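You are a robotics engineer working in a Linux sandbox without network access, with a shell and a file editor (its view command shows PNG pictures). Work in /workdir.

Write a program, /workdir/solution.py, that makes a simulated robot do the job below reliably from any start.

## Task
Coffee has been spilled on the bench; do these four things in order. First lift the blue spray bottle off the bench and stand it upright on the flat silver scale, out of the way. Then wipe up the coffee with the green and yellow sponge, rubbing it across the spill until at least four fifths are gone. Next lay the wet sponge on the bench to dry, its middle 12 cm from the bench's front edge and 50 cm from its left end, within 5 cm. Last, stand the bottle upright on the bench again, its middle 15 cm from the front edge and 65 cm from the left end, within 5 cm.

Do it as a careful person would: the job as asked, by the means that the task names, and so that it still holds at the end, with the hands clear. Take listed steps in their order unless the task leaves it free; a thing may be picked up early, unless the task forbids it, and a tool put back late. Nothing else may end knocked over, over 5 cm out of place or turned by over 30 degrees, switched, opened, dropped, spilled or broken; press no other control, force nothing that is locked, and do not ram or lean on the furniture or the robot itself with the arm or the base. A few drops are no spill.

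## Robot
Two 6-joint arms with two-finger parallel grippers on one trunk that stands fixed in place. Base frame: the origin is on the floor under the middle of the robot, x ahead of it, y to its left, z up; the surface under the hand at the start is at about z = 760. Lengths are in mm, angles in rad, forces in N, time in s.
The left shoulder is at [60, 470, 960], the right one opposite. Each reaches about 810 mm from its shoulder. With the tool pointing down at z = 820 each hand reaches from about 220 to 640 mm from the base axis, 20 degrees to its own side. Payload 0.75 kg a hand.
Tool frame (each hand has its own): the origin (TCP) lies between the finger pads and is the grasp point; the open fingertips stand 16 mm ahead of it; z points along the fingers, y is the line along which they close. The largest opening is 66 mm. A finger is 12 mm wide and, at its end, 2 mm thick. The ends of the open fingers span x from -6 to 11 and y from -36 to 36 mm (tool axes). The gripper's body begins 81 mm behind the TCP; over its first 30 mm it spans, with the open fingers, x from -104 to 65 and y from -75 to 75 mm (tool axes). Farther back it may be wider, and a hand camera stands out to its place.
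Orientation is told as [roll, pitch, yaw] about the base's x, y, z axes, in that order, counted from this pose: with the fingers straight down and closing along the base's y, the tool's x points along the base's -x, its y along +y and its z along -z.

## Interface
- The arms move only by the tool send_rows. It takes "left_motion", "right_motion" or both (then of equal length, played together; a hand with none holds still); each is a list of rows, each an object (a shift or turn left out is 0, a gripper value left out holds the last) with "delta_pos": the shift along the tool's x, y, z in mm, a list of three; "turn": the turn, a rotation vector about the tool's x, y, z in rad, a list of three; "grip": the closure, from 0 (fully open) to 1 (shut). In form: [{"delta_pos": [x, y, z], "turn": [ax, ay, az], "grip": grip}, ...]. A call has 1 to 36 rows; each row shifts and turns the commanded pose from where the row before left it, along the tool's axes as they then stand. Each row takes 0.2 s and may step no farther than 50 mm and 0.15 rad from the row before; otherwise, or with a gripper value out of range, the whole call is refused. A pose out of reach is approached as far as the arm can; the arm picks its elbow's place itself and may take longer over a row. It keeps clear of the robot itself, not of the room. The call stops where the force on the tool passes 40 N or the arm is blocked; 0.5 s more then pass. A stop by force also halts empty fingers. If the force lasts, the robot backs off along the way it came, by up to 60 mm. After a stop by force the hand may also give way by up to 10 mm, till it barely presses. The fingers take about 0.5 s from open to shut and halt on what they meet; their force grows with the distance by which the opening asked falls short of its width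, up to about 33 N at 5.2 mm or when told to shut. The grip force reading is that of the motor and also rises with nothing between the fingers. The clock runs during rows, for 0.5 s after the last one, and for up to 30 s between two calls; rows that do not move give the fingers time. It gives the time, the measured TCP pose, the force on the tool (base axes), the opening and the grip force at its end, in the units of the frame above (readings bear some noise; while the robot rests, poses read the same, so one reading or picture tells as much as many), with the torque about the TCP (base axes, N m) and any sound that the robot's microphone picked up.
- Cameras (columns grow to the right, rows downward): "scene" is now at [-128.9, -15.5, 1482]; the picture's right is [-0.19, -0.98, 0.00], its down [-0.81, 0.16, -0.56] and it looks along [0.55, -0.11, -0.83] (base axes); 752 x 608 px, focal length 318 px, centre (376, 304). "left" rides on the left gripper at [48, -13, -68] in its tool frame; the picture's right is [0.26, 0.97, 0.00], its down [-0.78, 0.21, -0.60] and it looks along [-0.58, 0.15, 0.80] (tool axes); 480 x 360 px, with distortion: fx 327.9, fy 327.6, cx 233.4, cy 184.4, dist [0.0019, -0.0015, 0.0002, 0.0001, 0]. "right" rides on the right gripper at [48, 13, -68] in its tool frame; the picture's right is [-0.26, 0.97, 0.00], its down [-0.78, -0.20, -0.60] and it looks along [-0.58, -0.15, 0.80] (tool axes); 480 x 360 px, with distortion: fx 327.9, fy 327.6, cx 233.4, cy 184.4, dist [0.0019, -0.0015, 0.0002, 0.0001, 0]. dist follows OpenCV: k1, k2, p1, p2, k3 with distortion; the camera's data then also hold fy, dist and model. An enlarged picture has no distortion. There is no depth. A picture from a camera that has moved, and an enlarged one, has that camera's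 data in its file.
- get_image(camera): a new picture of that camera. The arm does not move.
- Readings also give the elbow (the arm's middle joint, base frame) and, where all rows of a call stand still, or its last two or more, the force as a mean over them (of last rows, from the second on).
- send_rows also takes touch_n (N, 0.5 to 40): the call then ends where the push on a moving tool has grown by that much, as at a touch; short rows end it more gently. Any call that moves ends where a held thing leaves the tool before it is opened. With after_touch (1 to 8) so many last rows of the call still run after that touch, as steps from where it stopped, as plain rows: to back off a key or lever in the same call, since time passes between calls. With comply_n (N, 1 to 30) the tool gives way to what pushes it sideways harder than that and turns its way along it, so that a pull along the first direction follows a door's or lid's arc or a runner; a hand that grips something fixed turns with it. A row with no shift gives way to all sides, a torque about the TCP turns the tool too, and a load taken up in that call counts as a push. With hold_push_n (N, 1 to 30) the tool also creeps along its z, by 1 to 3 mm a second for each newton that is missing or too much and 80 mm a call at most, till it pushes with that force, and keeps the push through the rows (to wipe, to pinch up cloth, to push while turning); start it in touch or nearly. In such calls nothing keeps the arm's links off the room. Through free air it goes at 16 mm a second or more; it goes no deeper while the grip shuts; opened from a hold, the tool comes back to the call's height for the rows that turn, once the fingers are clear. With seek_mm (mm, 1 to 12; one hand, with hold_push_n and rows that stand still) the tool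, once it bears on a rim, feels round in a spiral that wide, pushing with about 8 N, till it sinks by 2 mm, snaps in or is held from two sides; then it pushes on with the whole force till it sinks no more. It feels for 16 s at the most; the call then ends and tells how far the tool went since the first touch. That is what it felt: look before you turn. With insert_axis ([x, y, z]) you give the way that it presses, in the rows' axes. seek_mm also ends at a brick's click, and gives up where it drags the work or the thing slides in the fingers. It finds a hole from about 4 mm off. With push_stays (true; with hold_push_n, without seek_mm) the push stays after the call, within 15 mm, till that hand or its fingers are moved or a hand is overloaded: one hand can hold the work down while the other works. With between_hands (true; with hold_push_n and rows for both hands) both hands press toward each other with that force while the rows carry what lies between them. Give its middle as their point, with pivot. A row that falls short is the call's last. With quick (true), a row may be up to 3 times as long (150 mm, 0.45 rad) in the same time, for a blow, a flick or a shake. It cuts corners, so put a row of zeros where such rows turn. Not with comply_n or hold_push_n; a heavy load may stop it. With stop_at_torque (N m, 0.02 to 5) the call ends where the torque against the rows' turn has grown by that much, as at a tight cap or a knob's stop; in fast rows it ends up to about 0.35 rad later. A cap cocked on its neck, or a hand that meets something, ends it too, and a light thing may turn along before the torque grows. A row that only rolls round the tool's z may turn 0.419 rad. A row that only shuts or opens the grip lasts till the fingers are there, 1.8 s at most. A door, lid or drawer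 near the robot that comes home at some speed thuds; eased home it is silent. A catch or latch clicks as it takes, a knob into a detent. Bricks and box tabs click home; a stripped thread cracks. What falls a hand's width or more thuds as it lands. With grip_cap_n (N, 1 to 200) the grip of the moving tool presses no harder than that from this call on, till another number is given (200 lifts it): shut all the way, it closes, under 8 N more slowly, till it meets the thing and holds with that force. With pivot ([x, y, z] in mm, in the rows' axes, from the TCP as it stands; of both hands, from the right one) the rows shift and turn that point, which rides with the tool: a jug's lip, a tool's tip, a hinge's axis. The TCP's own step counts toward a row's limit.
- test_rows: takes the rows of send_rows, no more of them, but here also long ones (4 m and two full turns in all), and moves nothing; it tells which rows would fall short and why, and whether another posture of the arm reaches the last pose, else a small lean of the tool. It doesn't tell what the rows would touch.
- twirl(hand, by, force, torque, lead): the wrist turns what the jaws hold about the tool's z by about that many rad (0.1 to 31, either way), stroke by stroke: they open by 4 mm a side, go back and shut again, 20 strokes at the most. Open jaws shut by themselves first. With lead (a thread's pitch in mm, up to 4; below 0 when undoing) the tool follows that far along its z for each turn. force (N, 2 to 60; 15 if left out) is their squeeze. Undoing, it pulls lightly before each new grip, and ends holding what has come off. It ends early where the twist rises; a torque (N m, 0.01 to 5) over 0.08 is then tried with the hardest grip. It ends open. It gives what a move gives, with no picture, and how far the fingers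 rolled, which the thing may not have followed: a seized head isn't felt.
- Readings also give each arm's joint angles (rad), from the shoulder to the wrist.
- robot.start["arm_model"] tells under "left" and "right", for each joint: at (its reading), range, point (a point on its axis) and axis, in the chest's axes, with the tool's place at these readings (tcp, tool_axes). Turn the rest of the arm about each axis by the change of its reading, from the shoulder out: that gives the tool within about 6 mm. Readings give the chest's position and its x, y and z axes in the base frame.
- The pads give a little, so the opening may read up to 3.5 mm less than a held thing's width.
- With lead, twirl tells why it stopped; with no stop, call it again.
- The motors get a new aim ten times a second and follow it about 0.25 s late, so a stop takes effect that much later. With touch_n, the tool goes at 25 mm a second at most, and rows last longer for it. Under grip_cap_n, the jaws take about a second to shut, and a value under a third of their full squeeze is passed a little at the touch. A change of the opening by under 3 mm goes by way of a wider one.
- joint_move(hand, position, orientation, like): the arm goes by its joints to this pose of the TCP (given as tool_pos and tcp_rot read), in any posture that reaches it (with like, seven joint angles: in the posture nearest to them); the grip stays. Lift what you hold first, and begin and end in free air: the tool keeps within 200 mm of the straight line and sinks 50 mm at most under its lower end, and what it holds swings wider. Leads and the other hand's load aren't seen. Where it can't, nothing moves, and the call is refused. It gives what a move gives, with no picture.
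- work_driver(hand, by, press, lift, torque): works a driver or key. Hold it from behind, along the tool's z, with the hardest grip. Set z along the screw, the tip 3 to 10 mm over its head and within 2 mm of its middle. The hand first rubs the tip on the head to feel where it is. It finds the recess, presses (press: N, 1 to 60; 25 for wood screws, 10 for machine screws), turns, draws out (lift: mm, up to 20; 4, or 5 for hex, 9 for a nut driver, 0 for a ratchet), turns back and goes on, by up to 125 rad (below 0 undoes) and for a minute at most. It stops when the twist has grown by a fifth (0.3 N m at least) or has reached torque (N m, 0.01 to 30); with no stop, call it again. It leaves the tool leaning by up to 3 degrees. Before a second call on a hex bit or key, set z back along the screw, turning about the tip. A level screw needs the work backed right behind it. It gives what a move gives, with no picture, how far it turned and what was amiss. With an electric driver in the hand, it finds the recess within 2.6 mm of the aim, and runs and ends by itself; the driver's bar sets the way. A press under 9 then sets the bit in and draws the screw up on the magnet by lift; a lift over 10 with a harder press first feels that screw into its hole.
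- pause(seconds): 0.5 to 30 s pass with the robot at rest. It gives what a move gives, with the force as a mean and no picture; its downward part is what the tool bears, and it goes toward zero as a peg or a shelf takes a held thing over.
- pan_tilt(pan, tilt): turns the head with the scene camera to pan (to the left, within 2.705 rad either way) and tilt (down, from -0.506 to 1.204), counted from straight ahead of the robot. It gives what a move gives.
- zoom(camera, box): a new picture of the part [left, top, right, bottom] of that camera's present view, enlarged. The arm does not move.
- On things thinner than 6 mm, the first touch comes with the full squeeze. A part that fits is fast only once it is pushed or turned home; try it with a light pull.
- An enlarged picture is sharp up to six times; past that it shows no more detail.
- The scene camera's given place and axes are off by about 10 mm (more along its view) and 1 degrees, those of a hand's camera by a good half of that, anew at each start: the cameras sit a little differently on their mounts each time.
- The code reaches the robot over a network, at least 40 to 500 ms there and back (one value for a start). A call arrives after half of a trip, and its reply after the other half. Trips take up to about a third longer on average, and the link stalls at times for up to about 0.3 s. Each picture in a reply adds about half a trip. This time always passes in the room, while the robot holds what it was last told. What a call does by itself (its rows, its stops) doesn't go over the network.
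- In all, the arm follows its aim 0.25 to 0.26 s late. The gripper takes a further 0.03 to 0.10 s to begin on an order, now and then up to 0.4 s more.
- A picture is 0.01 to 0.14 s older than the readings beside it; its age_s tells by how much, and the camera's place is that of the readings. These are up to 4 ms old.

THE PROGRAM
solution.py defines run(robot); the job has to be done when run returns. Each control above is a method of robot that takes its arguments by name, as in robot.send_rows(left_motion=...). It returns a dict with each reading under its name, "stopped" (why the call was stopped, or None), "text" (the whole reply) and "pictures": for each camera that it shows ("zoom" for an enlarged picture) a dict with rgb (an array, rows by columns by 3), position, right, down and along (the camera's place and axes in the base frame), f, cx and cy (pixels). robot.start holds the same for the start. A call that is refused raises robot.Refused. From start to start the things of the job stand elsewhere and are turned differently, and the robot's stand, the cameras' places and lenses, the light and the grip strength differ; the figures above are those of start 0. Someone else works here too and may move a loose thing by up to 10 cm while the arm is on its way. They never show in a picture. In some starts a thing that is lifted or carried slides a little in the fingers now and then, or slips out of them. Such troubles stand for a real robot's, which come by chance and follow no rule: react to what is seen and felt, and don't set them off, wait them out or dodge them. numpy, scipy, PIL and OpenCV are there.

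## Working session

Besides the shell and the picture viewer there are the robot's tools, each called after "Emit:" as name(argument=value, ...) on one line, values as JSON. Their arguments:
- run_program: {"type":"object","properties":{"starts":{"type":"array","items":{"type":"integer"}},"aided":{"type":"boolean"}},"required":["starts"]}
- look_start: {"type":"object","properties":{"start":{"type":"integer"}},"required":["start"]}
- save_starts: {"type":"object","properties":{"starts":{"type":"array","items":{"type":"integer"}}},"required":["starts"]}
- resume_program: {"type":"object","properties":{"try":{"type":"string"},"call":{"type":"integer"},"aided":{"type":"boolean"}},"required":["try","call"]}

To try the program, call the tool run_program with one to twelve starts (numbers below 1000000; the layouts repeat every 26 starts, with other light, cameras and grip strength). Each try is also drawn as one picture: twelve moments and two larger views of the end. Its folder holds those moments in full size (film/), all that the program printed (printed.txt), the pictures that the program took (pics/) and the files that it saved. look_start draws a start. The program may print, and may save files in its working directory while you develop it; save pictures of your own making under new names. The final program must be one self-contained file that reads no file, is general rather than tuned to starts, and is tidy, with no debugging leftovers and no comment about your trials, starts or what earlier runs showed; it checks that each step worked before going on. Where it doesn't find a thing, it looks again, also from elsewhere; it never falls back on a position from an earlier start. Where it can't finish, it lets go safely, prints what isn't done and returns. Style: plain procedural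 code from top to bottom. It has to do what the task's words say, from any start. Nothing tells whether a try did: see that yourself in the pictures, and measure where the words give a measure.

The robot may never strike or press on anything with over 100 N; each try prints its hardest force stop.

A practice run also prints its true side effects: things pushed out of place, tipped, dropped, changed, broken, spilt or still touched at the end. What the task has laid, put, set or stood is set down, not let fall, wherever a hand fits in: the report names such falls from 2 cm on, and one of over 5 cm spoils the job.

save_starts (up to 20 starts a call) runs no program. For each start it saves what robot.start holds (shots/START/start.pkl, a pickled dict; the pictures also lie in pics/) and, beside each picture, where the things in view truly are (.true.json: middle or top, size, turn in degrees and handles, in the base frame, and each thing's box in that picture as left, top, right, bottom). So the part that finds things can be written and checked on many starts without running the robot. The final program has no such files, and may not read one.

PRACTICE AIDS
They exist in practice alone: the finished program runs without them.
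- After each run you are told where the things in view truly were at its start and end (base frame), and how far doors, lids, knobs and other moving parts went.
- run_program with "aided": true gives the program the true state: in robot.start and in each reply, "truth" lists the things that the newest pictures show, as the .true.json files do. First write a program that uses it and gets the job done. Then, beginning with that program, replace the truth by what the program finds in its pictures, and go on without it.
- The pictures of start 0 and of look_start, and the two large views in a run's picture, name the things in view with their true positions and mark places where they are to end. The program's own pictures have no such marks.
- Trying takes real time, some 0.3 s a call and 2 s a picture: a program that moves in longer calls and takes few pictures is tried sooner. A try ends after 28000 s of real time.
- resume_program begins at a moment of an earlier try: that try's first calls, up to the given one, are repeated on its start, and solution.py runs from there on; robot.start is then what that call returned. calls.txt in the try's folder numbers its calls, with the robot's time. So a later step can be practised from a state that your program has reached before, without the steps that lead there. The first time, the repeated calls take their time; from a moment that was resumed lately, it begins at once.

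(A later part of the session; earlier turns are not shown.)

View /tmp/s.png

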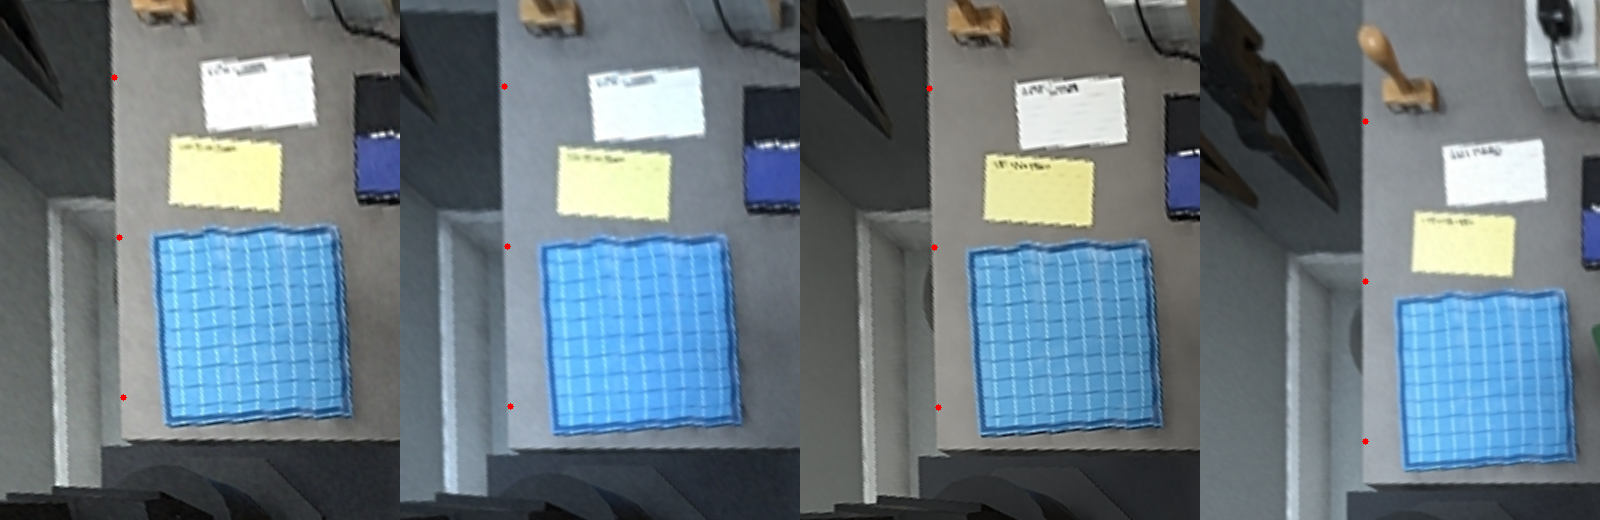

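```bash
cd /workdir; wc -l src/*.py solution.py; cat src/a_head.py src/b_vision.py
```

```text
    60 src/a_head.py
   357 src/b_vision.py
   206 src/c_motion.py
   203 src/d_look.py
   407 src/e_task.py
    79 src/z_debug.py
  1233 solution.py
  2545 total
"""Stand a spray bottle on the scale, wipe up a coffee spill, then put sponge and bottle in their places.

Lengths are in mm, angles in rad, all in the base frame unless a name says otherwise.
A pose is a position and a rotation matrix.
"""
import itertools

import cv2
import numpy as np
from scipy.ndimage import map_coordinates
from scipy.optimize import minimize
from scipy.spatial.transform import Rotation

# The task: places as (from the bench's front edge, from its left end).
SPONGE_PLACE = (120.0, 500.0)
BOTTLE_PLACE = (150.0, 650.0)
SPONGE_STOPOVER = (190.0, 440.0)

# The things.
BENCH_Z = 760.0
FREE_DEPTH = 320.0  # from the front edge; trays and instruments stand farther back
SCALE_TOP_Z = BENCH_Z + 18.0
SCALE_HALF = np.array([110.0, 85.0])
SCALE_MARKS = np.array([[-85.0, 0.0], [-85.0, -55.0]])
PAN_BEHIND_MIDDLE = 18.0
BOTTLE_MIDDLE = np.array([5.0, 0.0, 0.0])
SPONGE_HALF = np.array([47.0, 32.3])
SPONGE_HEIGHT = 32.0

# Where the TCP holds the bottle and where the fingertips hold the sponge, in the things' own frames.
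BOTTLE_GRIP = np.array([2.0, 0.0, 211.0])
SPONGE_GRIP = np.array([0.0, 0.0, 11.0])
CARRY_HEIGHT = 42.0
SPONGE_LIFT = 24.0
SPONGE_SLIDE = 72.0

# The robot.
UP = np.array([0.0, 0.0, 1.0])
TOOL_DOWN = np.diag([-1.0, 1.0, -1.0])
SHOULDER = {"left": np.array([60.0, 470.0, 960.0]), "right": np.array([60.0, -470.0, 960.0])}
PARK = {"left": np.array([310.0, 450.0, 1070.0]), "right": np.array([310.0, -500.0, 1070.0])}
TRAVEL_Z = 1050.0
UPPER_ARM, FOREARM, WRIST_TO_TCP = 306.0, 300.0, 200.0
JOINT_LAG = np.array([2.0, 18.0, 0.0, 7.0, 3.0, 3.0, 2.0]) / 1000
WRIST_BEND = 5
FINGERTIPS = np.array([2.0, 0.0, 16.0])
# Outline of one open finger in the tool frame, as the hand camera sees it.
FINGER_OUTLINE = np.array([[14.2, 45.3, -14], [7.2, 34.6, 16], [7.0, 33.3, 16], [-2.8, 33.3, 16], [-12.0, 35.4, -14]])

# Corners of one open finger and of the whole gripper in the tool frame, with a margin.
FINGER_HULL = np.array([[x, y, 16] for x in (-3.5, 8) for y in (33, 35.5)]
                       + [[x, y, -45] for x in (-23, 23) for y in (36, 58)])
GRIPPER_HULL = np.array([[x, side * y, z] for side in (1, -1) for x, y, z in (
    (20, 25, 25), (-20, 25, 25), (80, 40, -55), (70, 85, -110), (-110, 85, -90), (55, 55, -250), (-55, 55, -250))])

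# The robot's latest reply, and what has been found out or taken hold of in this run.
readings = {}
known = {}


# ---------------------------------------------------------------- geometry

def about_z(angle):
    return Rotation.from_euler("z", angle).as_matrix()


def heading_of(vector):
    return float(np.arctan2(vector[1], vector[0]))


def wrap(angle):
    return (angle + np.pi) % (2 * np.pi) - np.pi


def camera_axes(pic):
    return np.array([pic["right"], pic["down"], pic["along"]]).T


def to_pixels(pic, in_camera):
    depth = np.maximum(in_camera[..., 2:], 5.0)
    return (pic["cx"], pic["cy"]) + pic["f"] * in_camera[..., :2] / depth


def project(pic, points):
    return to_pixels(pic, (np.asarray(points, float) - pic["position"]) @ camera_axes(pic))


def grid(x_range, y_range, step, z):
    """Points of a level plane; rows run along x, columns along y."""
    x, y = np.meshgrid(np.arange(*x_range, step), np.arange(*y_range, step), indexing="ij")
    return np.dstack([x, y, np.full(x.shape, z)])


def sample(pic, image, points):
    """Values of an image of this picture where the points (rows by columns by 3) show."""
    pixels = project(pic, points).astype(np.float32)
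    return cv2.remap(image, pixels[..., 0], pixels[..., 1], cv2.INTER_LINEAR)


# ---------------------------------------------------------------- colours and shapes

def ramp(value, zero, one):
    return np.clip((value - zero) / (one - zero), 0, 1)


def colour_maps(pic):
    """How strongly each pixel has each colour of interest, from 0 to 1."""
    if "colours" not in pic:
        smooth = cv2.GaussianBlur(pic["rgb"].astype(np.float32) / 255, (0, 0), 0.7)
        hue, sat, val = cv2.split(cv2.cvtColor(smooth, cv2.COLOR_RGB2HSV))
        lit = ramp(val, 0.04, 0.09)
        blue = ramp(hue, 195, 205) * ramp(hue, 255, 240) * ramp(sat, 0.35, 0.65) * lit
        green = ramp(hue, 70, 95) * ramp(hue, 185, 170) * ramp(sat, 0.11, 0.22) * lit
        pic["colours"] = {
            "orange": ramp(hue, 8, 16) * ramp(hue, 48, 42) * ramp(sat, 0.55, 0.8) * ramp(val, 0.08, 0.16),
            "yellow": ramp(hue, 30, 37) * ramp(hue, 95, 70) * ramp(sat + (hue - 40) / 120, 0.4, 0.52) * lit,
            "brown": ramp(hue, 2, 10) * ramp(hue, 50, 42) * ramp(sat, 0.45, 0.7) * lit,
            "green": green,
            "blue": blue,
            "blue or green": np.minimum(blue + green, 1),
            "saturation": sat,
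            "log": np.log(smooth.mean(axis=2) + 0.03),
        }
    return pic["colours"]


def oval(half_x, half_y, z, power=1.0):
    angle = np.linspace(0, 2 * np.pi, 20, endpoint=False)
    unit = np.c_[np.cos(angle), np.sin(angle)]
    return np.c_[np.sign(unit) * abs(unit) ** power * (half_x, half_y), np.full(len(angle), z)]


def slab(outline_xz, half_y):
    return np.array([[x, y, z] for x, z in outline_xz for y in (-half_y, half_y)], float)


def rounded_block(half, radius, z_low, z_high):
    angle = np.radians(np.arange(7.5, 360, 15))
    unit = np.c_[np.cos(angle), np.sin(angle)]
    outline = np.sign(unit) * (half - radius) + unit * radius
    return np.array([[x, y, z] for x, y in outline for z in (z_low, z_high)])


# Each thing is a set of convex parts with their share of two colours. Its origin is the middle of
# its underside and z points up; x points along the bottle's nozzle and along the sponge's length.
BOTTLE = {
    "name": "bottle",
    "carried at": BOTTLE_GRIP[2] + CARRY_HEIGHT,
    "most lean": np.radians(76),
    "colours": ("orange", "blue or green"),
    "weights": (1.0, 0.5),
    "yaws": np.radians(np.arange(0, 360, 30)),
    "parts": [
        ((0, 1), np.r_[oval(41, 26, 4, 0.8), oval(41, 26, 15, 0.8)]),
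        ((0, 0.85), np.r_[oval(41, 26, 15, 0.8), oval(41, 26, 57, 0.8)]),
        ((0, 0), np.r_[oval(41, 27, 15, 0.8)[12:19], oval(41, 27, 57, 0.8)[12:19]]),
        ((0, 0.95), np.r_[oval(41, 26, 57, 0.8), oval(41, 26, 86, 0.8)]),
        ((0, 1), np.r_[oval(41, 26, 86, 0.8), oval(27, 19, 115), oval(12, 12, 142)]),
        ((0, 1), np.r_[oval(12.5, 12.5, 142), oval(12.5, 12.5, 164)]),
        ((1, 0), np.r_[oval(16, 16, 164), oval(16, 16, 181.5)]),
        ((1, 0), np.r_[oval(10, 10, 181.5), oval(10, 10, 196)]),
        ((0, 0), slab([(-38, 194), (0, 194), (45, 203), (45, 224), (-27, 225)], 11.6)),
        ((0, 0), slab([(-41, 183.5), (-35, 183.5), (-18, 194), (-27, 225)], 11.6)),
        ((1, 0), slab([(45, 206), (58, 206), (58, 221), (45, 221)], 7.5)),
        ((1, 0), slab([(32, 203), (38, 203), (46.7, 176.5), (40.7, 176.5)], 6.4)),
        ((1, 0), slab([(39.6, 156), (43.8, 156), (46.7, 176.5), (40.7, 176.5)], 6.4)),
    ],
}
SPONGE = {
    "name": "sponge",
    "carried at": 40.0,
    "most lean": np.radians(40),
    "colours": ("green", "yellow"),
    "weights": (1.0, 0.5),
    "yaws": np.radians(np.arange(0, 180, 30)),
    "parts": [
        ((0, 1), rounded_block(SPONGE_HALF, 8, 0, 25)),
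        ((1, 0), rounded_block(SPONGE_HALF - 0.5, 8, 25, SPONGE_HEIGHT - 0.5)),
    ],
}
# The sponge standing on a long edge, with its yellow side toward y.
SPONGE_ON_EDGE = {
    **SPONGE,
    "yaws": BOTTLE["yaws"],
    "parts": [(colour, points[:, (0, 2, 1)] * (1, -1, 1) + (0, SPONGE_HEIGHT / 2, SPONGE_HALF[1]))
              for colour, points in SPONGE["parts"]],
}
# How far off a first guess at a pose may be: shifts along x, y and z, tilts about x and y, and yaw.
STANDING = (40, 40, 0, 0, 0, 1.0)
GRIPPED = (30, 30, 0, 0, 0, 0.03)
HANGING = (8, 8, 18, 0.1, 0.1, 0.1)
FROM_AFAR = (30, 30, 4, 0.05, 0.05, 0.1)
FROM_NEAR = (15, 15, 4, 0.04, 0.04, 0.05)
NUDGED = (15, 15, 4, 0.04, 0.04, 0.1)
PINCHED = (20, 20, 4, 0, 0, 0.1)
CLINGING = (15, 15, 25, 0.3, 0.3, 0.15)


# ---------------------------------------------------------------- fitting a shape to a picture

def outlines(pic, thing, pos, rot):
    """The parts' outlines in the picture with their colours, farthest first."""
    axes = camera_axes(pic)
    parts = [(colour, (points @ rot.T + pos - pic["position"]) @ axes) for colour, points in thing["parts"]]
    parts.sort(key=lambda part: -np.linalg.norm(part[1], axis=1).min())
    return [(colour, cv2.convexHull(to_pixels(pic, points).astype(np.float32))[:, 0]) for colour, points in parts]


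def cut_window(pic, thing, pos, rot, size):
    """The colour maps around the thing, scaled so that it spans about `size` pixels."""
    corners = np.vstack([outline for _, outline in outlines(pic, thing, pos, rot)])
    limit = np.array(pic["rgb"].shape[1::-1])
    low, high = np.clip(corners.min(axis=0), 0, limit), np.clip(corners.max(axis=0), 0, limit)
    span = max((high - low).max(), 20.0)
    low = np.clip(low - 0.35 * span, 0, limit - 8).astype(int)
    high = np.clip(high + 0.35 * span, low + 8, limit).astype(int)
    shape = np.maximum((high - low) * size / span, 4).astype(int)
    maps = colour_maps(pic)
    layers = [maps[name] for name in thing["colours"]] + [pic.get("unhidden", np.ones_like(maps["log"]))]
    cut = cv2.resize(np.dstack(layers)[low[1]:high[1], low[0]:high[0]], tuple(shape), interpolation=cv2.INTER_AREA)
    return {"low": low, "scale": shape / (high - low), "seen": cut[..., :2], "unhidden": cut[..., 2:]}


def draw(pic, thing, pos, rot, window):
    """The colour maps that the thing would give in the window."""
    rows, columns = window["seen"].shape[:2]
    canvas = np.zeros((3 * rows, 3 * columns, 3), np.uint8)
    for colour, outline in outlines(pic, thing, pos, rot):
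        corners = (outline + 0.5 - window["low"]) * 3 * window["scale"] - 0.5
        cv2.fillConvexPoly(canvas, np.round(16 * corners).astype(np.int32), (255 * colour[0], 255 * colour[1], 0), 8, 4)
    return cv2.resize(canvas, (columns, rows), interpolation=cv2.INTER_AREA)[..., :2].astype(np.float32) / 255


def nudged(pos, rot, change, pivot):
    """The pose shifted by change[:3], turned about its z by change[5] and tilted about the pivot by change[3:5]."""
    tilt = Rotation.from_rotvec(np.r_[change[3:5], 0]).as_matrix()
    return pivot + tilt @ (pos + change[:3] - pivot), tilt @ rot @ about_z(change[5])


def refine(pic, thing, pos, rot, spread, sizes, rounds=8):
    """The pose near the given one that fits the picture best, found by Gauss-Newton steps in ever finer windows.

    `spread` tells how far off each number of nudged() is likely to be; 0 keeps that number as it is.
    """
    spread = np.array(spread, float)
    pivot = pic.get("pivot", pos)
    change = np.zeros(6)
    for size in sizes:
        window = cut_window(pic, thing, *nudged(pos, rot, change, pivot), size)
        pixel = np.linalg.norm(pos - pic["position"]) / (pic["f"] * window["scale"][0])
        blur = max(1.0, 55 / size)
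        weight = window["unhidden"] * np.float32(thing["weights"]) * np.float32(pixel * np.sqrt(1.4 * blur / size))
        steps = np.diag(np.repeat([0.7, 0.014], 3) * pixel)[spread > 0]

        def misfit(trial):
            drawn = draw(pic, thing, *nudged(pos, rot, trial, pivot), window)
            difference = cv2.GaussianBlur((drawn - window["seen"]) * weight, (0, 0), blur)
            return np.r_[difference.ravel(), trial / (spread + 1e-9)]

        error = misfit(change)
        for _ in range(rounds):
            slopes = np.array([misfit(change + step) - misfit(change - step) for step in steps]) / 2
            stride = -np.linalg.solve(slopes @ slopes.T, slopes @ error) @ steps
            trials = [(misfit(change + share * stride), share) for share in (2.0, 1.0, 0.4)]
            better, share = min(trials, key=lambda trial: trial[0] @ trial[0])
            if better @ better > 0.9999 * (error @ error):
                break
            change, error = change + share * stride, better
    return nudged(pos, rot, change, pivot)


def agreement(pic, thing, pos, rot):
    """For each of the thing's two colours, the share of its expected area that shows that colour."""
    window = cut_window(pic, thing, pos, rot, 100)
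    drawn = draw(pic, thing, pos, rot, window) * window["unhidden"]
    return np.minimum(drawn, window["seen"]).sum(axis=(0, 1)) / (drawn.sum(axis=(0, 1)) + 10)


def fit_standing(pic, thing, pos):
    """Pose of a thing that stands level at the height of pos, somewhere near it, at any yaw."""
    fits = [refine(pic, thing, pos, about_z(yaw), STANDING, (36,), 5) for yaw in thing["yaws"]]
    fits.sort(key=lambda fit: -agreement(pic, thing, *fit) @ thing["weights"])
    fits = [refine(pic, thing, *fit, STANDING, (110,)) for fit in fits[:3]]
    return max(fits, key=lambda fit: agreement(pic, thing, *fit) @ thing["weights"])


def peaks(score, points, count, apart):
    """The places of the highest scores, some way apart."""
    score, found = score.copy(), []
    while len(found) < count and score.max() > 0.1:
        found.append(points[np.unravel_index(score.argmax(), score.shape)])
        score[np.linalg.norm(points - found[-1], axis=2) < apart] = 0
    return found


def bottle_candidates(pic):
    """Places where something blue stands up under something orange."""
    maps = colour_maps(pic)
    points = grid((200, 640), (-480, 480), 5.0, BENCH_Z)
    blue = np.mean([sample(pic, maps["blue"], points + z * UP) for z in range(90, 151, 10)], axis=0)
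    orange = cv2.blur(cv2.dilate(sample(pic, maps["orange"], points + 178 * UP), np.ones((5, 5))), (7, 7))
    return peaks(cv2.blur(blue, (5, 3)) * (0.2 + 0.8 * orange), points, 4, 60)


def sponge_candidates(pic):
    """Places of sponge-sized green or yellow patches, greener and nearer ones first."""
    maps = colour_maps(pic)
    points = grid((200, 660), (-480, 560), 5.0, BENCH_Z)
    colour = cv2.blur(sample(pic, maps["green"] + 0.5 * maps["yellow"], points + SPONGE_HEIGHT * UP), (13, 13))
    return peaks(colour * (1 - points[..., 0] / 900), points, 5, 70)


# ---------------------------------------------------------------- bench, scale, spill and fingers in a picture

def innermost_edge(pic, start, outward, length, width):
    """The first long, straight step from light to dark on the way outward from start, at bench height.

    Gives the middle of that line and its turn from square to `outward`, or None.
    """
    maps = colour_maps(pic)
    usable = cv2.erode(np.float32(maps["blue"] < 0.15), np.ones((5, 5)))
    points = grid((0, width), (-length / 2, length / 2), 2.0, 0.0)
    turns = np.arange(-0.12, 0.121, 0.004)
    scores = []
    for turn in turns:
        sheared = points - points[..., 1:2] * (np.tan(turn), 0, 0)
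        placed = sheared @ about_z(outward).T + start
        view, valid = sample(pic, maps["log"], placed), sample(pic, usable, placed) > 0.99
        scores.append((np.clip(view[:-3] - view[3:], -0.15, 0.15) * valid[:-3] * valid[3:]).mean(axis=1))
    scores = np.array(scores)
    best = cv2.GaussianBlur(scores, (3, 3), 0).max(axis=0)
    strong = np.flatnonzero(best > max(0.6 * best.max(), 0.045))
    if len(strong) == 0:
        return None
    row = strong[0] + best[strong[0]:strong[0] + 6].argmax()
    turn = turns[cv2.GaussianBlur(scores, (3, 3), 0)[:, row].argmax()]
    return start + about_z(outward) @ (points[row, 0, 0], 0, 0), turn


def bench_edges(pic):
    """A point of the bench's front edge, a point of its left end and the heading square to the front edge."""
    front = innermost_edge(pic, np.array([420.0, 50.0, BENCH_Z]), np.pi, 800, 300)
    if front is None:
        return None
    point, heading = front
    end = innermost_edge(pic, point + about_z(heading) @ (250, 250, 0), heading + np.pi / 2, 480, 650)
    return None if end is None else (point, end[0], heading)


def scale_outline(pic, heading, around, radius):
    """Middle, yaw and clearness of the scale within `radius` of a place.

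    It is a light, uncoloured rectangle with dark figures and a dark button near its front.
    """
    maps = colour_maps(pic)
    points = grid((-radius - 120, radius + 120), (-radius - 100, radius + 100), 2.5, 0.0)
    half_x, half_y = np.round(SCALE_HALF / 2.5).astype(int)
    best = (-1.0, None, None)
    for yaw in heading + np.radians(np.arange(-44, 45, 2)):
        placed = points @ about_z(yaw).T + around
        view = sample(pic, maps["log"], placed)
        along_x = np.roll(view, -1, 0) - np.roll(view, 1, 0)
        along_y = np.roll(view, -1, 1) - np.roll(view, 1, 1)
        sides = []
        for sign in (1, -1):
            across = cv2.dilate(cv2.blur(np.clip(sign * along_x, -0.1, 0.25), (2 * half_y - 11, 1)), np.ones((3, 1)))
            flank = cv2.dilate(cv2.blur(np.clip(sign * along_y, -0.1, 0.25), (1, 2 * half_x - 11)), np.ones((1, 3)))
            sides += [np.roll(across, sign * half_x, 0), np.roll(flank, sign * half_y, 1)]
        specks = cv2.morphologyEx(view, cv2.MORPH_BLACKHAT, np.ones((11, 11)))
        specks = ramp(cv2.blur(np.minimum(specks, 0.5), (7, 5)), 0.05, 0.25)
        marks = np.minimum(*(np.roll(specks, np.round(-mark / 2.5).astype(int), (0, 1)) for mark in SCALE_MARKS))
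        coloured = cv2.blur(sample(pic, maps["blue or green"], placed), (2 * half_y, 2 * half_x))
        score = cv2.GaussianBlur(np.mean(sides, axis=0) / 0.25 + 0.25 * marks - ramp(coloured, 0.25, 0.5), (0, 0), 0.8)
        score[(np.linalg.norm(points, axis=2) > radius) | (placed[..., 0] < 260) | (placed[..., 0] > 560)] = -1
        index = np.unravel_index(score.argmax(), score.shape)
        if score[index] > best[0]:
            best = (float(score[index]), placed[index], yaw)
    return best[1], best[2], best[0]


def brown_patches(pic, points):
    """Mask, on a grid of bench points, of the brown patches with their glints filled in."""
    brown = np.uint8(sample(pic, colour_maps(pic)["brown"], points) > 0.5)
    contours, _ = cv2.findContours(brown, cv2.RETR_EXTERNAL, cv2.CHAIN_APPROX_SIMPLE)
    return cv2.drawContours(brown, contours, -1, 1, cv2.FILLED)


def finger_score(pics, offsets, gap):
    """How well the fingers' outline lies on dark-to-light edges if the camera sits off by each offset."""
    share = np.linspace(0.1, 0.9, 14)[:, None]
    starts, ends = [], []
    for side, (first, second) in itertools.product((1, -1), ((0, 1), (2, 3), (2, 3), (3, 4))):
        a, b = FINGER_OUTLINE[[first, second][::side]] * (1, side, 1)
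        starts.append(a + (b - a) * share)
        ends.append(a + (b - a) * (share + 0.01))
    total = 0.0
    for pic in pics:
        here, ahead = (project(pic, np.vstack(points) - offsets[:, None]) for points in (starts, ends))
        along = (ahead - here) / np.linalg.norm(ahead - here, axis=-1, keepdims=True)
        inward = gap * along[..., ::-1] * (1, -1)
        outer, inner = (map_coordinates(pic["level"], np.moveaxis(at[..., ::-1], -1, 0), order=1, mode="nearest")
                        for at in (here - inward, here + inward))
        total = total + np.tanh((outer - inner) / 4).mean(axis=-1)
    return total / len(pics)


def mount_offset(pics):
    """How far a hand camera sits from its stated place, from pictures (in the tool frame) of the open fingers."""
    across = np.arange(-18, 18.1, 1.5)
    offsets = np.array(list(itertools.product(across, across, np.arange(-16, 17, 4.0)))) @ camera_axes(pics[0]).T
    first = offsets[finger_score(pics, offsets, 3.5).argmax()]
    for gap in (3.0, 1.5):
        first = minimize(lambda offset: -finger_score(pics, offset[None], gap)[0], first, method="Nelder-Mead",
                         options={"initial_simplex": first + np.eye(4, 3, -1), "xatol": 0.03, "fatol": 1e-4}).x
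    return first
```

```bash
cd /workdir; cat src/c_motion.py src/d_look.py
```

```text
# ---------------------------------------------------------------- moving

def tool_pose(hand):
    rot = Rotation.from_euler("xyz", readings[hand + "_tcp_rot"]).as_matrix() @ TOOL_DOWN
    return np.array(readings[hand + "_tool_pos"], float), rot


def attitude(heading, lean):
    """Tool rotation with the fingers leaning from straight down toward `heading` and closing across it."""
    return Rotation.from_euler("yz", [-lean, heading]).as_matrix() @ TOOL_DOWN


def outward(hand, pos):
    return heading_of(pos - SHOULDER[hand])


def wrist_from_shoulder(hand, pos, rot):
    return pos - WRIST_TO_TCP * rot[:, 2] - SHOULDER[hand]


def strain(hand, pos, rot):
    """How awkward the pose is for the arm; infinite out of reach.

    It grows as elbow or wrist straighten and as forearm or tool roll toward the ends of their ranges.
    """
    wrist = wrist_from_shoulder(hand, pos, rot)
    distance = np.linalg.norm(wrist)
    if not 170 < distance < UPPER_ARM + FOREARM - 8:
        return np.inf
    at_wrist = np.arccos((distance**2 + FOREARM**2 - UPPER_ARM**2) / (2 * distance * FOREARM))
    slope = np.arcsin(wrist[2] / distance) - at_wrist
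    turn = attitude(heading_of(wrist), slope + np.pi / 2).T @ rot
    bend = np.arccos(np.clip(turn[2, 2], -1, 1))
    roll = max(abs(heading_of(turn[:, 2])), np.pi - abs(heading_of(turn[2])))
    excess = np.maximum([(distance - 480) / 80, (distance - 530) / 30, (0.4 - bend) / 0.2, (roll - 2.0) / 0.4], 0)
    return excess @ excess if bend < 2.1 else np.inf


def between(start, end, share):
    turn = Rotation.from_matrix(start[1].T @ end[1]).as_rotvec()
    return start[0] + share * (end[0] - start[0]), start[1] @ Rotation.from_rotvec(share * turn).as_matrix()


def way(start, end, count):
    """Evenly spaced poses on the straight way from one pose to another, the first left out."""
    return [between(start, end, share) for share in np.linspace(0, 1, count + 1)[1:]]


def forward(hand, joints):
    """The tool's pose at these joint angles, and how it shifts and turns with each joint."""
    model = known["arms"][hand]
    shift, rot = np.array(readings["chest position"]), np.transpose(readings["chest axes"])
    points, axes = [], []
    for point, axis, turn in zip(np.array(model["point"]), np.array(model["axis"]), joints - model["at"]):
        points.append(shift + rot @ point)
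        axes.append(rot @ axis)
        rot = rot @ Rotation.from_rotvec(axis * turn).as_matrix()
        shift = points[-1] - rot @ point
    pos = shift + rot @ model["tcp"]
    return pos, rot @ np.transpose(model["tool_axes"]), np.c_[np.cross(axes, pos - points), axes].T


def joints_for(hand, pose, joints):
    """The joint angles, near the given ones, that put the tool at the pose."""
    weight = np.repeat([1 / WRIST_TO_TCP, 1.0], 3)
    for _ in range(3):
        pos, rot, slopes = forward(hand, joints)
        error = np.r_[pose[0] - pos, Rotation.from_matrix(pose[1] @ rot.T).as_rotvec()] * weight
        slopes = slopes * weight[:, None]
        joints = joints + slopes.T @ np.linalg.solve(slopes @ slopes.T + 1e-3 * np.eye(6), error)
    return joints


def present_joints(hand):
    return joints_for(hand, tool_pose(hand), np.array(readings[hand + "_joint angles"]))


def line(start, end, step):
    """Poses from one to another, easing in and out, no farther apart than `step`."""
    angle = Rotation.from_matrix(start[1].T @ end[1]).magnitude()
    count = max(2, int(np.ceil(1.5 * max(np.linalg.norm(end[0] - start[0]) / step, angle / min(0.1, step / 150)))))
    share = np.linspace(0, 1, count + 1)
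    return [between(start, end, value) for value in share**2 * (3 - 2 * share)]


def rows_through(poses):
    return [{"delta_pos": (rot.T @ (next_pos - pos)).tolist(),
             "turn": Rotation.from_matrix(rot.T @ next_rot).as_rotvec().tolist()}
            for (pos, rot), (next_pos, next_rot) in zip(poses, poses[1:])]


def send(robot, hand, rows, **options):
    for first in range(0, len(rows), 36):
        readings.update(robot.send_rows(**{hand + "_motion": rows[first:first + 36]}, **options))
        if readings["stopped"]:
            known[hand + " lead"] = 0 * JOINT_LAG
            raise RuntimeError(f"the {hand} arm was stopped: {readings['stopped']}")


def follow(robot, hand, poses):
    """Takes the tool through the poses, the first of which is its present one.

    Friction holds each joint some way behind its aim, so the aim leads by that much in the joint's direction of travel.
    """
    path, lead, aims = [present_joints(hand)], known.get(hand + " lead", 0 * JOINT_LAG), []
    for pose in poses:
        path.append(joints_for(hand, pose, path[-1]))
        lead = np.clip(lead + 10 * (path[-1] - path[-2]), -JOINT_LAG, JOINT_LAG)
        ahead = forward(hand, path[-1])[2] @ lead
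        aims.append((pose[0] + ahead[:3], Rotation.from_rotvec(ahead[3:]).as_matrix() @ pose[1]))
    send(robot, hand, rows_through(aims))
    reached = present_joints(hand)
    dragged = (abs(lead) == JOINT_LAG) & ((np.sign(lead) * (reached - path)).max(axis=0) > 0.003)
    known[hand + " lead"] = np.where(dragged, lead, np.clip(path[-1] + lead - reached, -JOINT_LAG, JOINT_LAG))


def stretched(hand, pos, rot):
    return np.linalg.norm(wrist_from_shoulder(hand, pos, rot)) > 525


def move(robot, hand, pos, rot, step=30.0, within=np.inf):
    """Goes straight to the pose, and again till it is `within` that distance.

    On a stretched arm the joints' friction reads as a large force, so there it goes slowly, and after
    a stop by force it eases off upward and tries again, more slowly still.
    """
    stops = runs = 0
    while runs < 4:
        slow = stretched(hand, pos, rot) or stretched(hand, *tool_pose(hand))
        pace = min(step, 16.0 / (1 + 1.5 * stops)) if slow else step
        try:
            follow(robot, hand, line(tool_pose(hand), (pos, rot), pace))
        except RuntimeError:
            stops += 1
            if stops == 3 or not slow or "force" not in readings["stopped"]:
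                raise
            here, turned = tool_pose(hand)
            send(robot, hand, rows_through(line((here, turned), (here + 8 * UP, turned), 3.0)))
            continue
        runs += 1
        if np.linalg.norm(tool_pose(hand)[0] - pos) < within:
            break
    here, turned = tool_pose(hand)
    if np.linalg.norm(here - pos) > within + 8 or Rotation.from_matrix(turned.T @ rot).magnitude() > 0.12:
        raise RuntimeError(f"the {hand} arm fell short of its aim")


def set_grip(robot, hand, closure, **options):
    send(robot, hand, [{"grip": closure}, {}], **options)
    return readings[hand + "_opening"]


def overhead(hand, pos, rot):
    """The place over pos at travelling height, drawn in toward the shoulder as far as the arm needs."""
    high = np.r_[pos[:2], max(pos[2], TRAVEL_Z)]
    inward = about_z(outward(hand, pos)) @ (-10, 0, 0)
    return min((high + count * inward for count in range(16)), key=lambda place: max(strain(hand, place, rot), 0.6))


def park(robot, hand):
    """Takes the empty hand up over everything and out to its own side; by its joints if the wrist has wound up."""
    pos, rot = tool_pose(hand)
    if np.linalg.norm(pos - PARK[hand]) < 30:
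        return
    if pos[2] < TRAVEL_Z - 15:
        move(robot, hand, overhead(hand, pos, rot), rot)
    heading = outward(hand, PARK[hand])
    try:
        move(robot, hand, PARK[hand], attitude(heading, 0.0))
        wound_up = readings[hand + "_joint angles"][WRIST_BEND] < 0
    except RuntimeError:
        wound_up = True
    if wound_up:
        move(robot, hand, tool_pose(hand)[0] + 40 * UP, tool_pose(hand)[1])
        readings.update(robot.joint_move(hand=hand, position=PARK[hand].tolist(), orientation=[0.0, 0.0, heading],
                                         like=known["arms"][hand]["at"]))


def travel(robot, hand, pos, rot):
    """Brings the parked hand to a pose from above."""
    if pos[2] < TRAVEL_Z - 40:
        move(robot, hand, overhead(hand, pos, rot), rot)
    move(robot, hand, pos, rot)


def lower_till_borne(robot, hand, depth):
    """Lowers the hand by short steps till it lags behind them because what it holds bears on something."""
    (x, y, _), rot = tool_pose(hand)
    lags = 0
    for _ in range(int(depth / 5)):
        height = tool_pose(hand)[0][2]
        move(robot, hand, np.array([x, y, height - 5]), rot)
        lags = lags + 1 if height - tool_pose(hand)[0][2] < 2.2 else 0
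        if lags == 5 or lags >= 2 and readings[hand + "_wrist_force"][2] > 7:
            return
    raise RuntimeError("nothing was felt under the hand")


def release(robot, hand):
    """Opens the fingers and draws them back along their length and upward."""
    set_grip(robot, hand, 0.0)
    pos, rot = tool_pose(hand)
    if pos[2] < TRAVEL_Z - 30:
        move(robot, hand, pos - rot @ (0, 0, 80 + 30 * rot[2, 2]) + 12 * UP, rot, 20.0)


# ---------------------------------------------------------------- looking

HEAD_POSES = ((0.15, 0.95), (0.5, 0.85), (-0.25, 0.9))
LOOKOUTS = {"left": (np.array([360.0, 370.0, 1070.0]), -1.4), "right": (np.array([360.0, -320.0, 1070.0]), 1.4)}


def scene_pictures(robot):
    """Whole pictures of the bench, one head pose after another for as long as they are asked for."""
    for pan, tilt in HEAD_POSES:
        if abs(np.subtract(readings["head pan, tilt"], (pan, tilt))).max() > 0.03:
            readings.update(robot.pan_tilt(pan=pan, tilt=tilt))
        known["scene"] = robot.get_image(camera="scene")["pictures"]["scene"]
        yield known["scene"]


def search_pictures(robot):
    """The scene pictures and, if more are asked for, one from each hand as it looks along the bench."""
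    yield from scene_pictures(robot)
    for hand, (pos, heading) in LOOKOUTS.items():
        move(robot, hand, pos, attitude(heading, 0.0))
        pic = hand_picture(robot, hand)
        park(robot, hand)
        yield pic


def zoom_on(robot, point, radius):
    """An enlarged picture of what lies within `radius` of the point."""
    pic = known["scene"]
    half = pic["f"] * radius / ((point - pic["position"]) @ pic["along"])
    limit = np.array(pic["rgb"].shape[1::-1])
    middle = np.clip(project(pic, point), half, limit - half)
    box = np.clip(np.r_[middle - half, middle + half], 0, np.r_[limit, limit])
    return robot.zoom(camera="scene", box=[int(value) for value in box])["pictures"]["zoom"]


def find_bench(robot):
    """The bench's front left corner and its axes: away from the front edge, and to the left."""
    for pic in scene_pictures(robot):
        edges = bench_edges(pic)
        if edges is not None:
            front, end, heading = edges
            axes = about_z(heading)
            return front + axes[:, 1] * ((end - front) @ axes[:, 1]), axes
    raise RuntimeError("the bench's edges were not found")


def bench_place(from_front, from_left):
    corner, axes = known["bench"]
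    return corner + axes @ (from_front, -from_left, 0)


def find_scale(robot):
    """The pose of the middle of the scale's top."""
    heading = heading_of(known["bench"][1][:, 0])
    for pic in scene_pictures(robot):
        middle, yaw, clearness = scale_outline(pic, heading, np.array([400.0, 0.0, SCALE_TOP_Z]), 450)
        if clearness > 0.62:
            return middle, about_z(yaw)
    raise RuntimeError("the scale was not found")


def scale_has_moved(robot):
    """Whether the scale shows much more clearly in another place than in the known one."""
    former, rot = known["scale"]
    pic = next(scene_pictures(robot))
    middle, _, clearness = scale_outline(pic, heading_of(rot[:, 0]), former, 120)
    in_place = scale_outline(pic, heading_of(rot[:, 0]), former, 12)[2]
    return clearness > max(in_place + 0.12, 0.62) and np.linalg.norm(middle - former) > 30


def on_scale(pos, margin=0.0):
    middle, rot = known["scale"]
    return bool((abs((pos - middle) @ rot)[:2] < SCALE_HALF - margin).all())


def find_bottle(robot):
    """The pose of the standing bottle, as the scene camera has it."""
    for pic in search_pictures(robot):
        for place in bottle_candidates(pic):
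            close = zoom_on(robot, place + 120 * UP, 170) if pic is known["scene"] else pic
            pos, rot = fit_standing(close, BOTTLE, place)
            if on_scale(pos - (20, 0, 0), 10):
                pos, rot = fit_standing(close, BOTTLE, np.r_[pos[0] - 15, pos[1], SCALE_TOP_Z])
            if (agreement(close, BOTTLE, pos, rot) > 0.35).all():
                return pos, rot
    raise RuntimeError("no standing bottle was found")


def sight(robot, hand, thing, pos, rot, spread):
    """The pose of the thing in the hand, near the expected one, as the scene camera has it; None if it doesn't show."""
    tcp, tool = tool_pose(hand)
    close = zoom_on(robot, np.r_[pos[:2], (pos[2] + tcp[2]) / 2], 190)
    forearm = [end + corner for end in (tcp - WRIST_TO_TCP * tool[:, 2], readings[hand + "_elbow"])
               for corner in np.r_[np.eye(3), -np.eye(3)] * 70]
    free = free_view(close, (tcp + GRIPPER_HULL @ tool.T, forearm))
    close["unhidden"] = np.max([free] + [colour_maps(close)[name] for name in thing["colours"]], axis=0)
    close["pivot"] = np.r_[pos[:2], tcp[2]]
    fit = refine(close, thing, pos, rot, spread, (30, 60, 120))
    return fit if agreement(close, thing, *fit).max() > 0.55 else None


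def find_sponge(robot):
    """The sponge's shape, flat or on edge, and its pose as the scene camera has it."""
    corner, axes = known["bench"]
    for pic in search_pictures(robot):
        for place in sponge_candidates(pic):
            close = zoom_on(robot, place + 16 * UP, 130) if pic is known["scene"] else pic
            for shape, least in ((SPONGE, (0.75, 0.35)), (SPONGE_ON_EDGE, (0.55, 0.55))):
                pose = fit_standing(close, shape, place)
                if (agreement(close, shape, *pose) > least).all() and (pose[0] - corner) @ axes[:, 0] < FREE_DEPTH:
                    return shape, pose
    raise RuntimeError("the sponge was not found")


def find_spill(robot):
    """Bench points, 1 mm apart, of the largest brown patch."""
    for pic in scene_pictures(robot):
        front = bench_place(0, 600)
        points = grid((front[0], front[0] + 280), (-450, 450), 2.0, BENCH_Z)
        middle, rot = known["scale"]
        clear = (abs((points - middle) @ rot)[..., :2] > SCALE_HALF + 20).any(axis=2)
        count, labels, stats, _ = cv2.connectedComponentsWithStats(brown_patches(pic, points) * clear)
        if count > 1 and stats[1:, cv2.CC_STAT_AREA].max() > 150:
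            close, points = look_at_patch(robot, points[labels == 1 + stats[1:, cv2.CC_STAT_AREA].argmax()])
            return points[brown_patches(close, points) > 0]
    raise RuntimeError("the spill was not found")


def look_at_patch(robot, patch):
    """An enlarged picture of a patch of the bench, and a grid of points that covers the patch and its surroundings."""
    low, high = patch.min(axis=0) - 15, patch.max(axis=0) + 15
    close = zoom_on(robot, patch.mean(axis=0), np.linalg.norm(high - low) / 2 + 30)
    return close, grid((low[0], high[0]), (low[1], high[1]), 1.0, BENCH_Z)


def coffee_left(robot, spill):
    """The points of the spill that don't yet look like the bare bench around it."""
    close, points = look_at_patch(robot, spill)
    rim = np.concatenate([points[0], points[-1], points[:, 0], points[:, -1]])
    maps = colour_maps(close)
    tint, light = (sample(close, maps[name], spill[None])[0] - np.median(sample(close, maps[name], rim[None]))
                   for name in ("saturation", "log"))
    return spill[(tint > 0.17) | (light < -0.7)]


def free_view(pic, bodies):
    """1 where none of the convex bodies covers the picture."""
    mask = np.ones(pic["rgb"].shape[:2], np.float32)
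    for corners in bodies:
        cv2.fillConvexPoly(mask, cv2.convexHull(project(pic, corners).astype(np.int32)), 0)
    return cv2.erode(mask, np.ones((5, 5)))


def hand_picture(robot, hand):
    """A picture past the open fingers, with the camera's place put right by where they show in it."""
    pic = robot.get_image(camera=hand)["pictures"][hand]
    pos, rot = tool_pose(hand)
    in_tool = {name: pic[name] @ rot for name in ("right", "down", "along")}
    level = cv2.GaussianBlur(np.sqrt(pic["rgb"].max(axis=2).astype(np.float32)), (0, 0), 1)
    views = known.setdefault(hand + " views", [])
    if len(views) < 4:
        views.append({**pic, **in_tool, "position": (pic["position"] - pos) @ rot, "level": level})
        known[hand + " mount"] = mount_offset(views)
    pic["position"] = pic["position"] + rot @ known[hand + " mount"]
    pic["unhidden"] = free_view(pic, [pos + FINGER_HULL * (1, side, 1) @ rot.T for side in (1, -1)])
    pic["pivot"] = pos
    return pic


def measure(robot, hand, thing, pos, rot, spread):
    """The thing's pose near the expected one, seen from the hand, in terms of that arm's readings.

    The hand is tilted a little from its reading, so the thing seems tilted; its place is put right for that.
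    """
    pic = hand_picture(robot, hand)
    tcp = pic["pivot"]
    seeming, across = tcp + tilt_of(rot) @ (pos - tcp), tool_pose(hand)[1][:, 1]
    fits = [refine(pic, thing, seeming + side * spread[0] * across, rot, spread, (22, 60, 130)) for side in (0, 1, -1)]
    scores = [agreement(pic, thing, *fit) @ thing["weights"] - np.linalg.norm(fit[0] - seeming) / 400 for fit in fits]
    found, rot = fits[np.argmax(scores)]
    shown = agreement(pic, thing, found, rot) @ thing["weights"]
    found = tcp + tilt_of(rot).T @ (found - tcp)
    if shown < 0.65 or rot[2, 2] < np.cos(0.2) or np.linalg.norm(found - pos) > 50:
        raise RuntimeError(f"the {thing['name']} is not where it was seen")
    return found, rot


def sponge_clings(robot, hand, pos, rot):
    """Whether the sponge that lay at this pose has come up with an open fingertip."""
    pic = hand_picture(robot, hand)
    pic["pivot"] = pos + SPONGE_HEIGHT / 2 * UP
    pos, rot = refine(pic, SPONGE, pos, rot, CLINGING, (22, 60, 130))
    tcp, tool = tool_pose(hand)
    lowest = min((tcp + tool @ (FINGERTIPS + (0, side * SPONGE_HALF[1], 0)) - pos) @ rot[:, 2] for side in (1, -1))
    return agreement(pic, SPONGE, pos, rot)[0] > 0.7 and lowest < SPONGE_HEIGHT + 6


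def tilt_of(rot):
    """The least rotation that takes the vertical to this rotation's z axis."""
    axis = np.cross(UP, rot[:, 2])
    return Rotation.from_rotvec(axis / np.sinc(np.arccos(np.clip(rot[2, 2], -1, 1)) / np.pi)).as_matrix()
```

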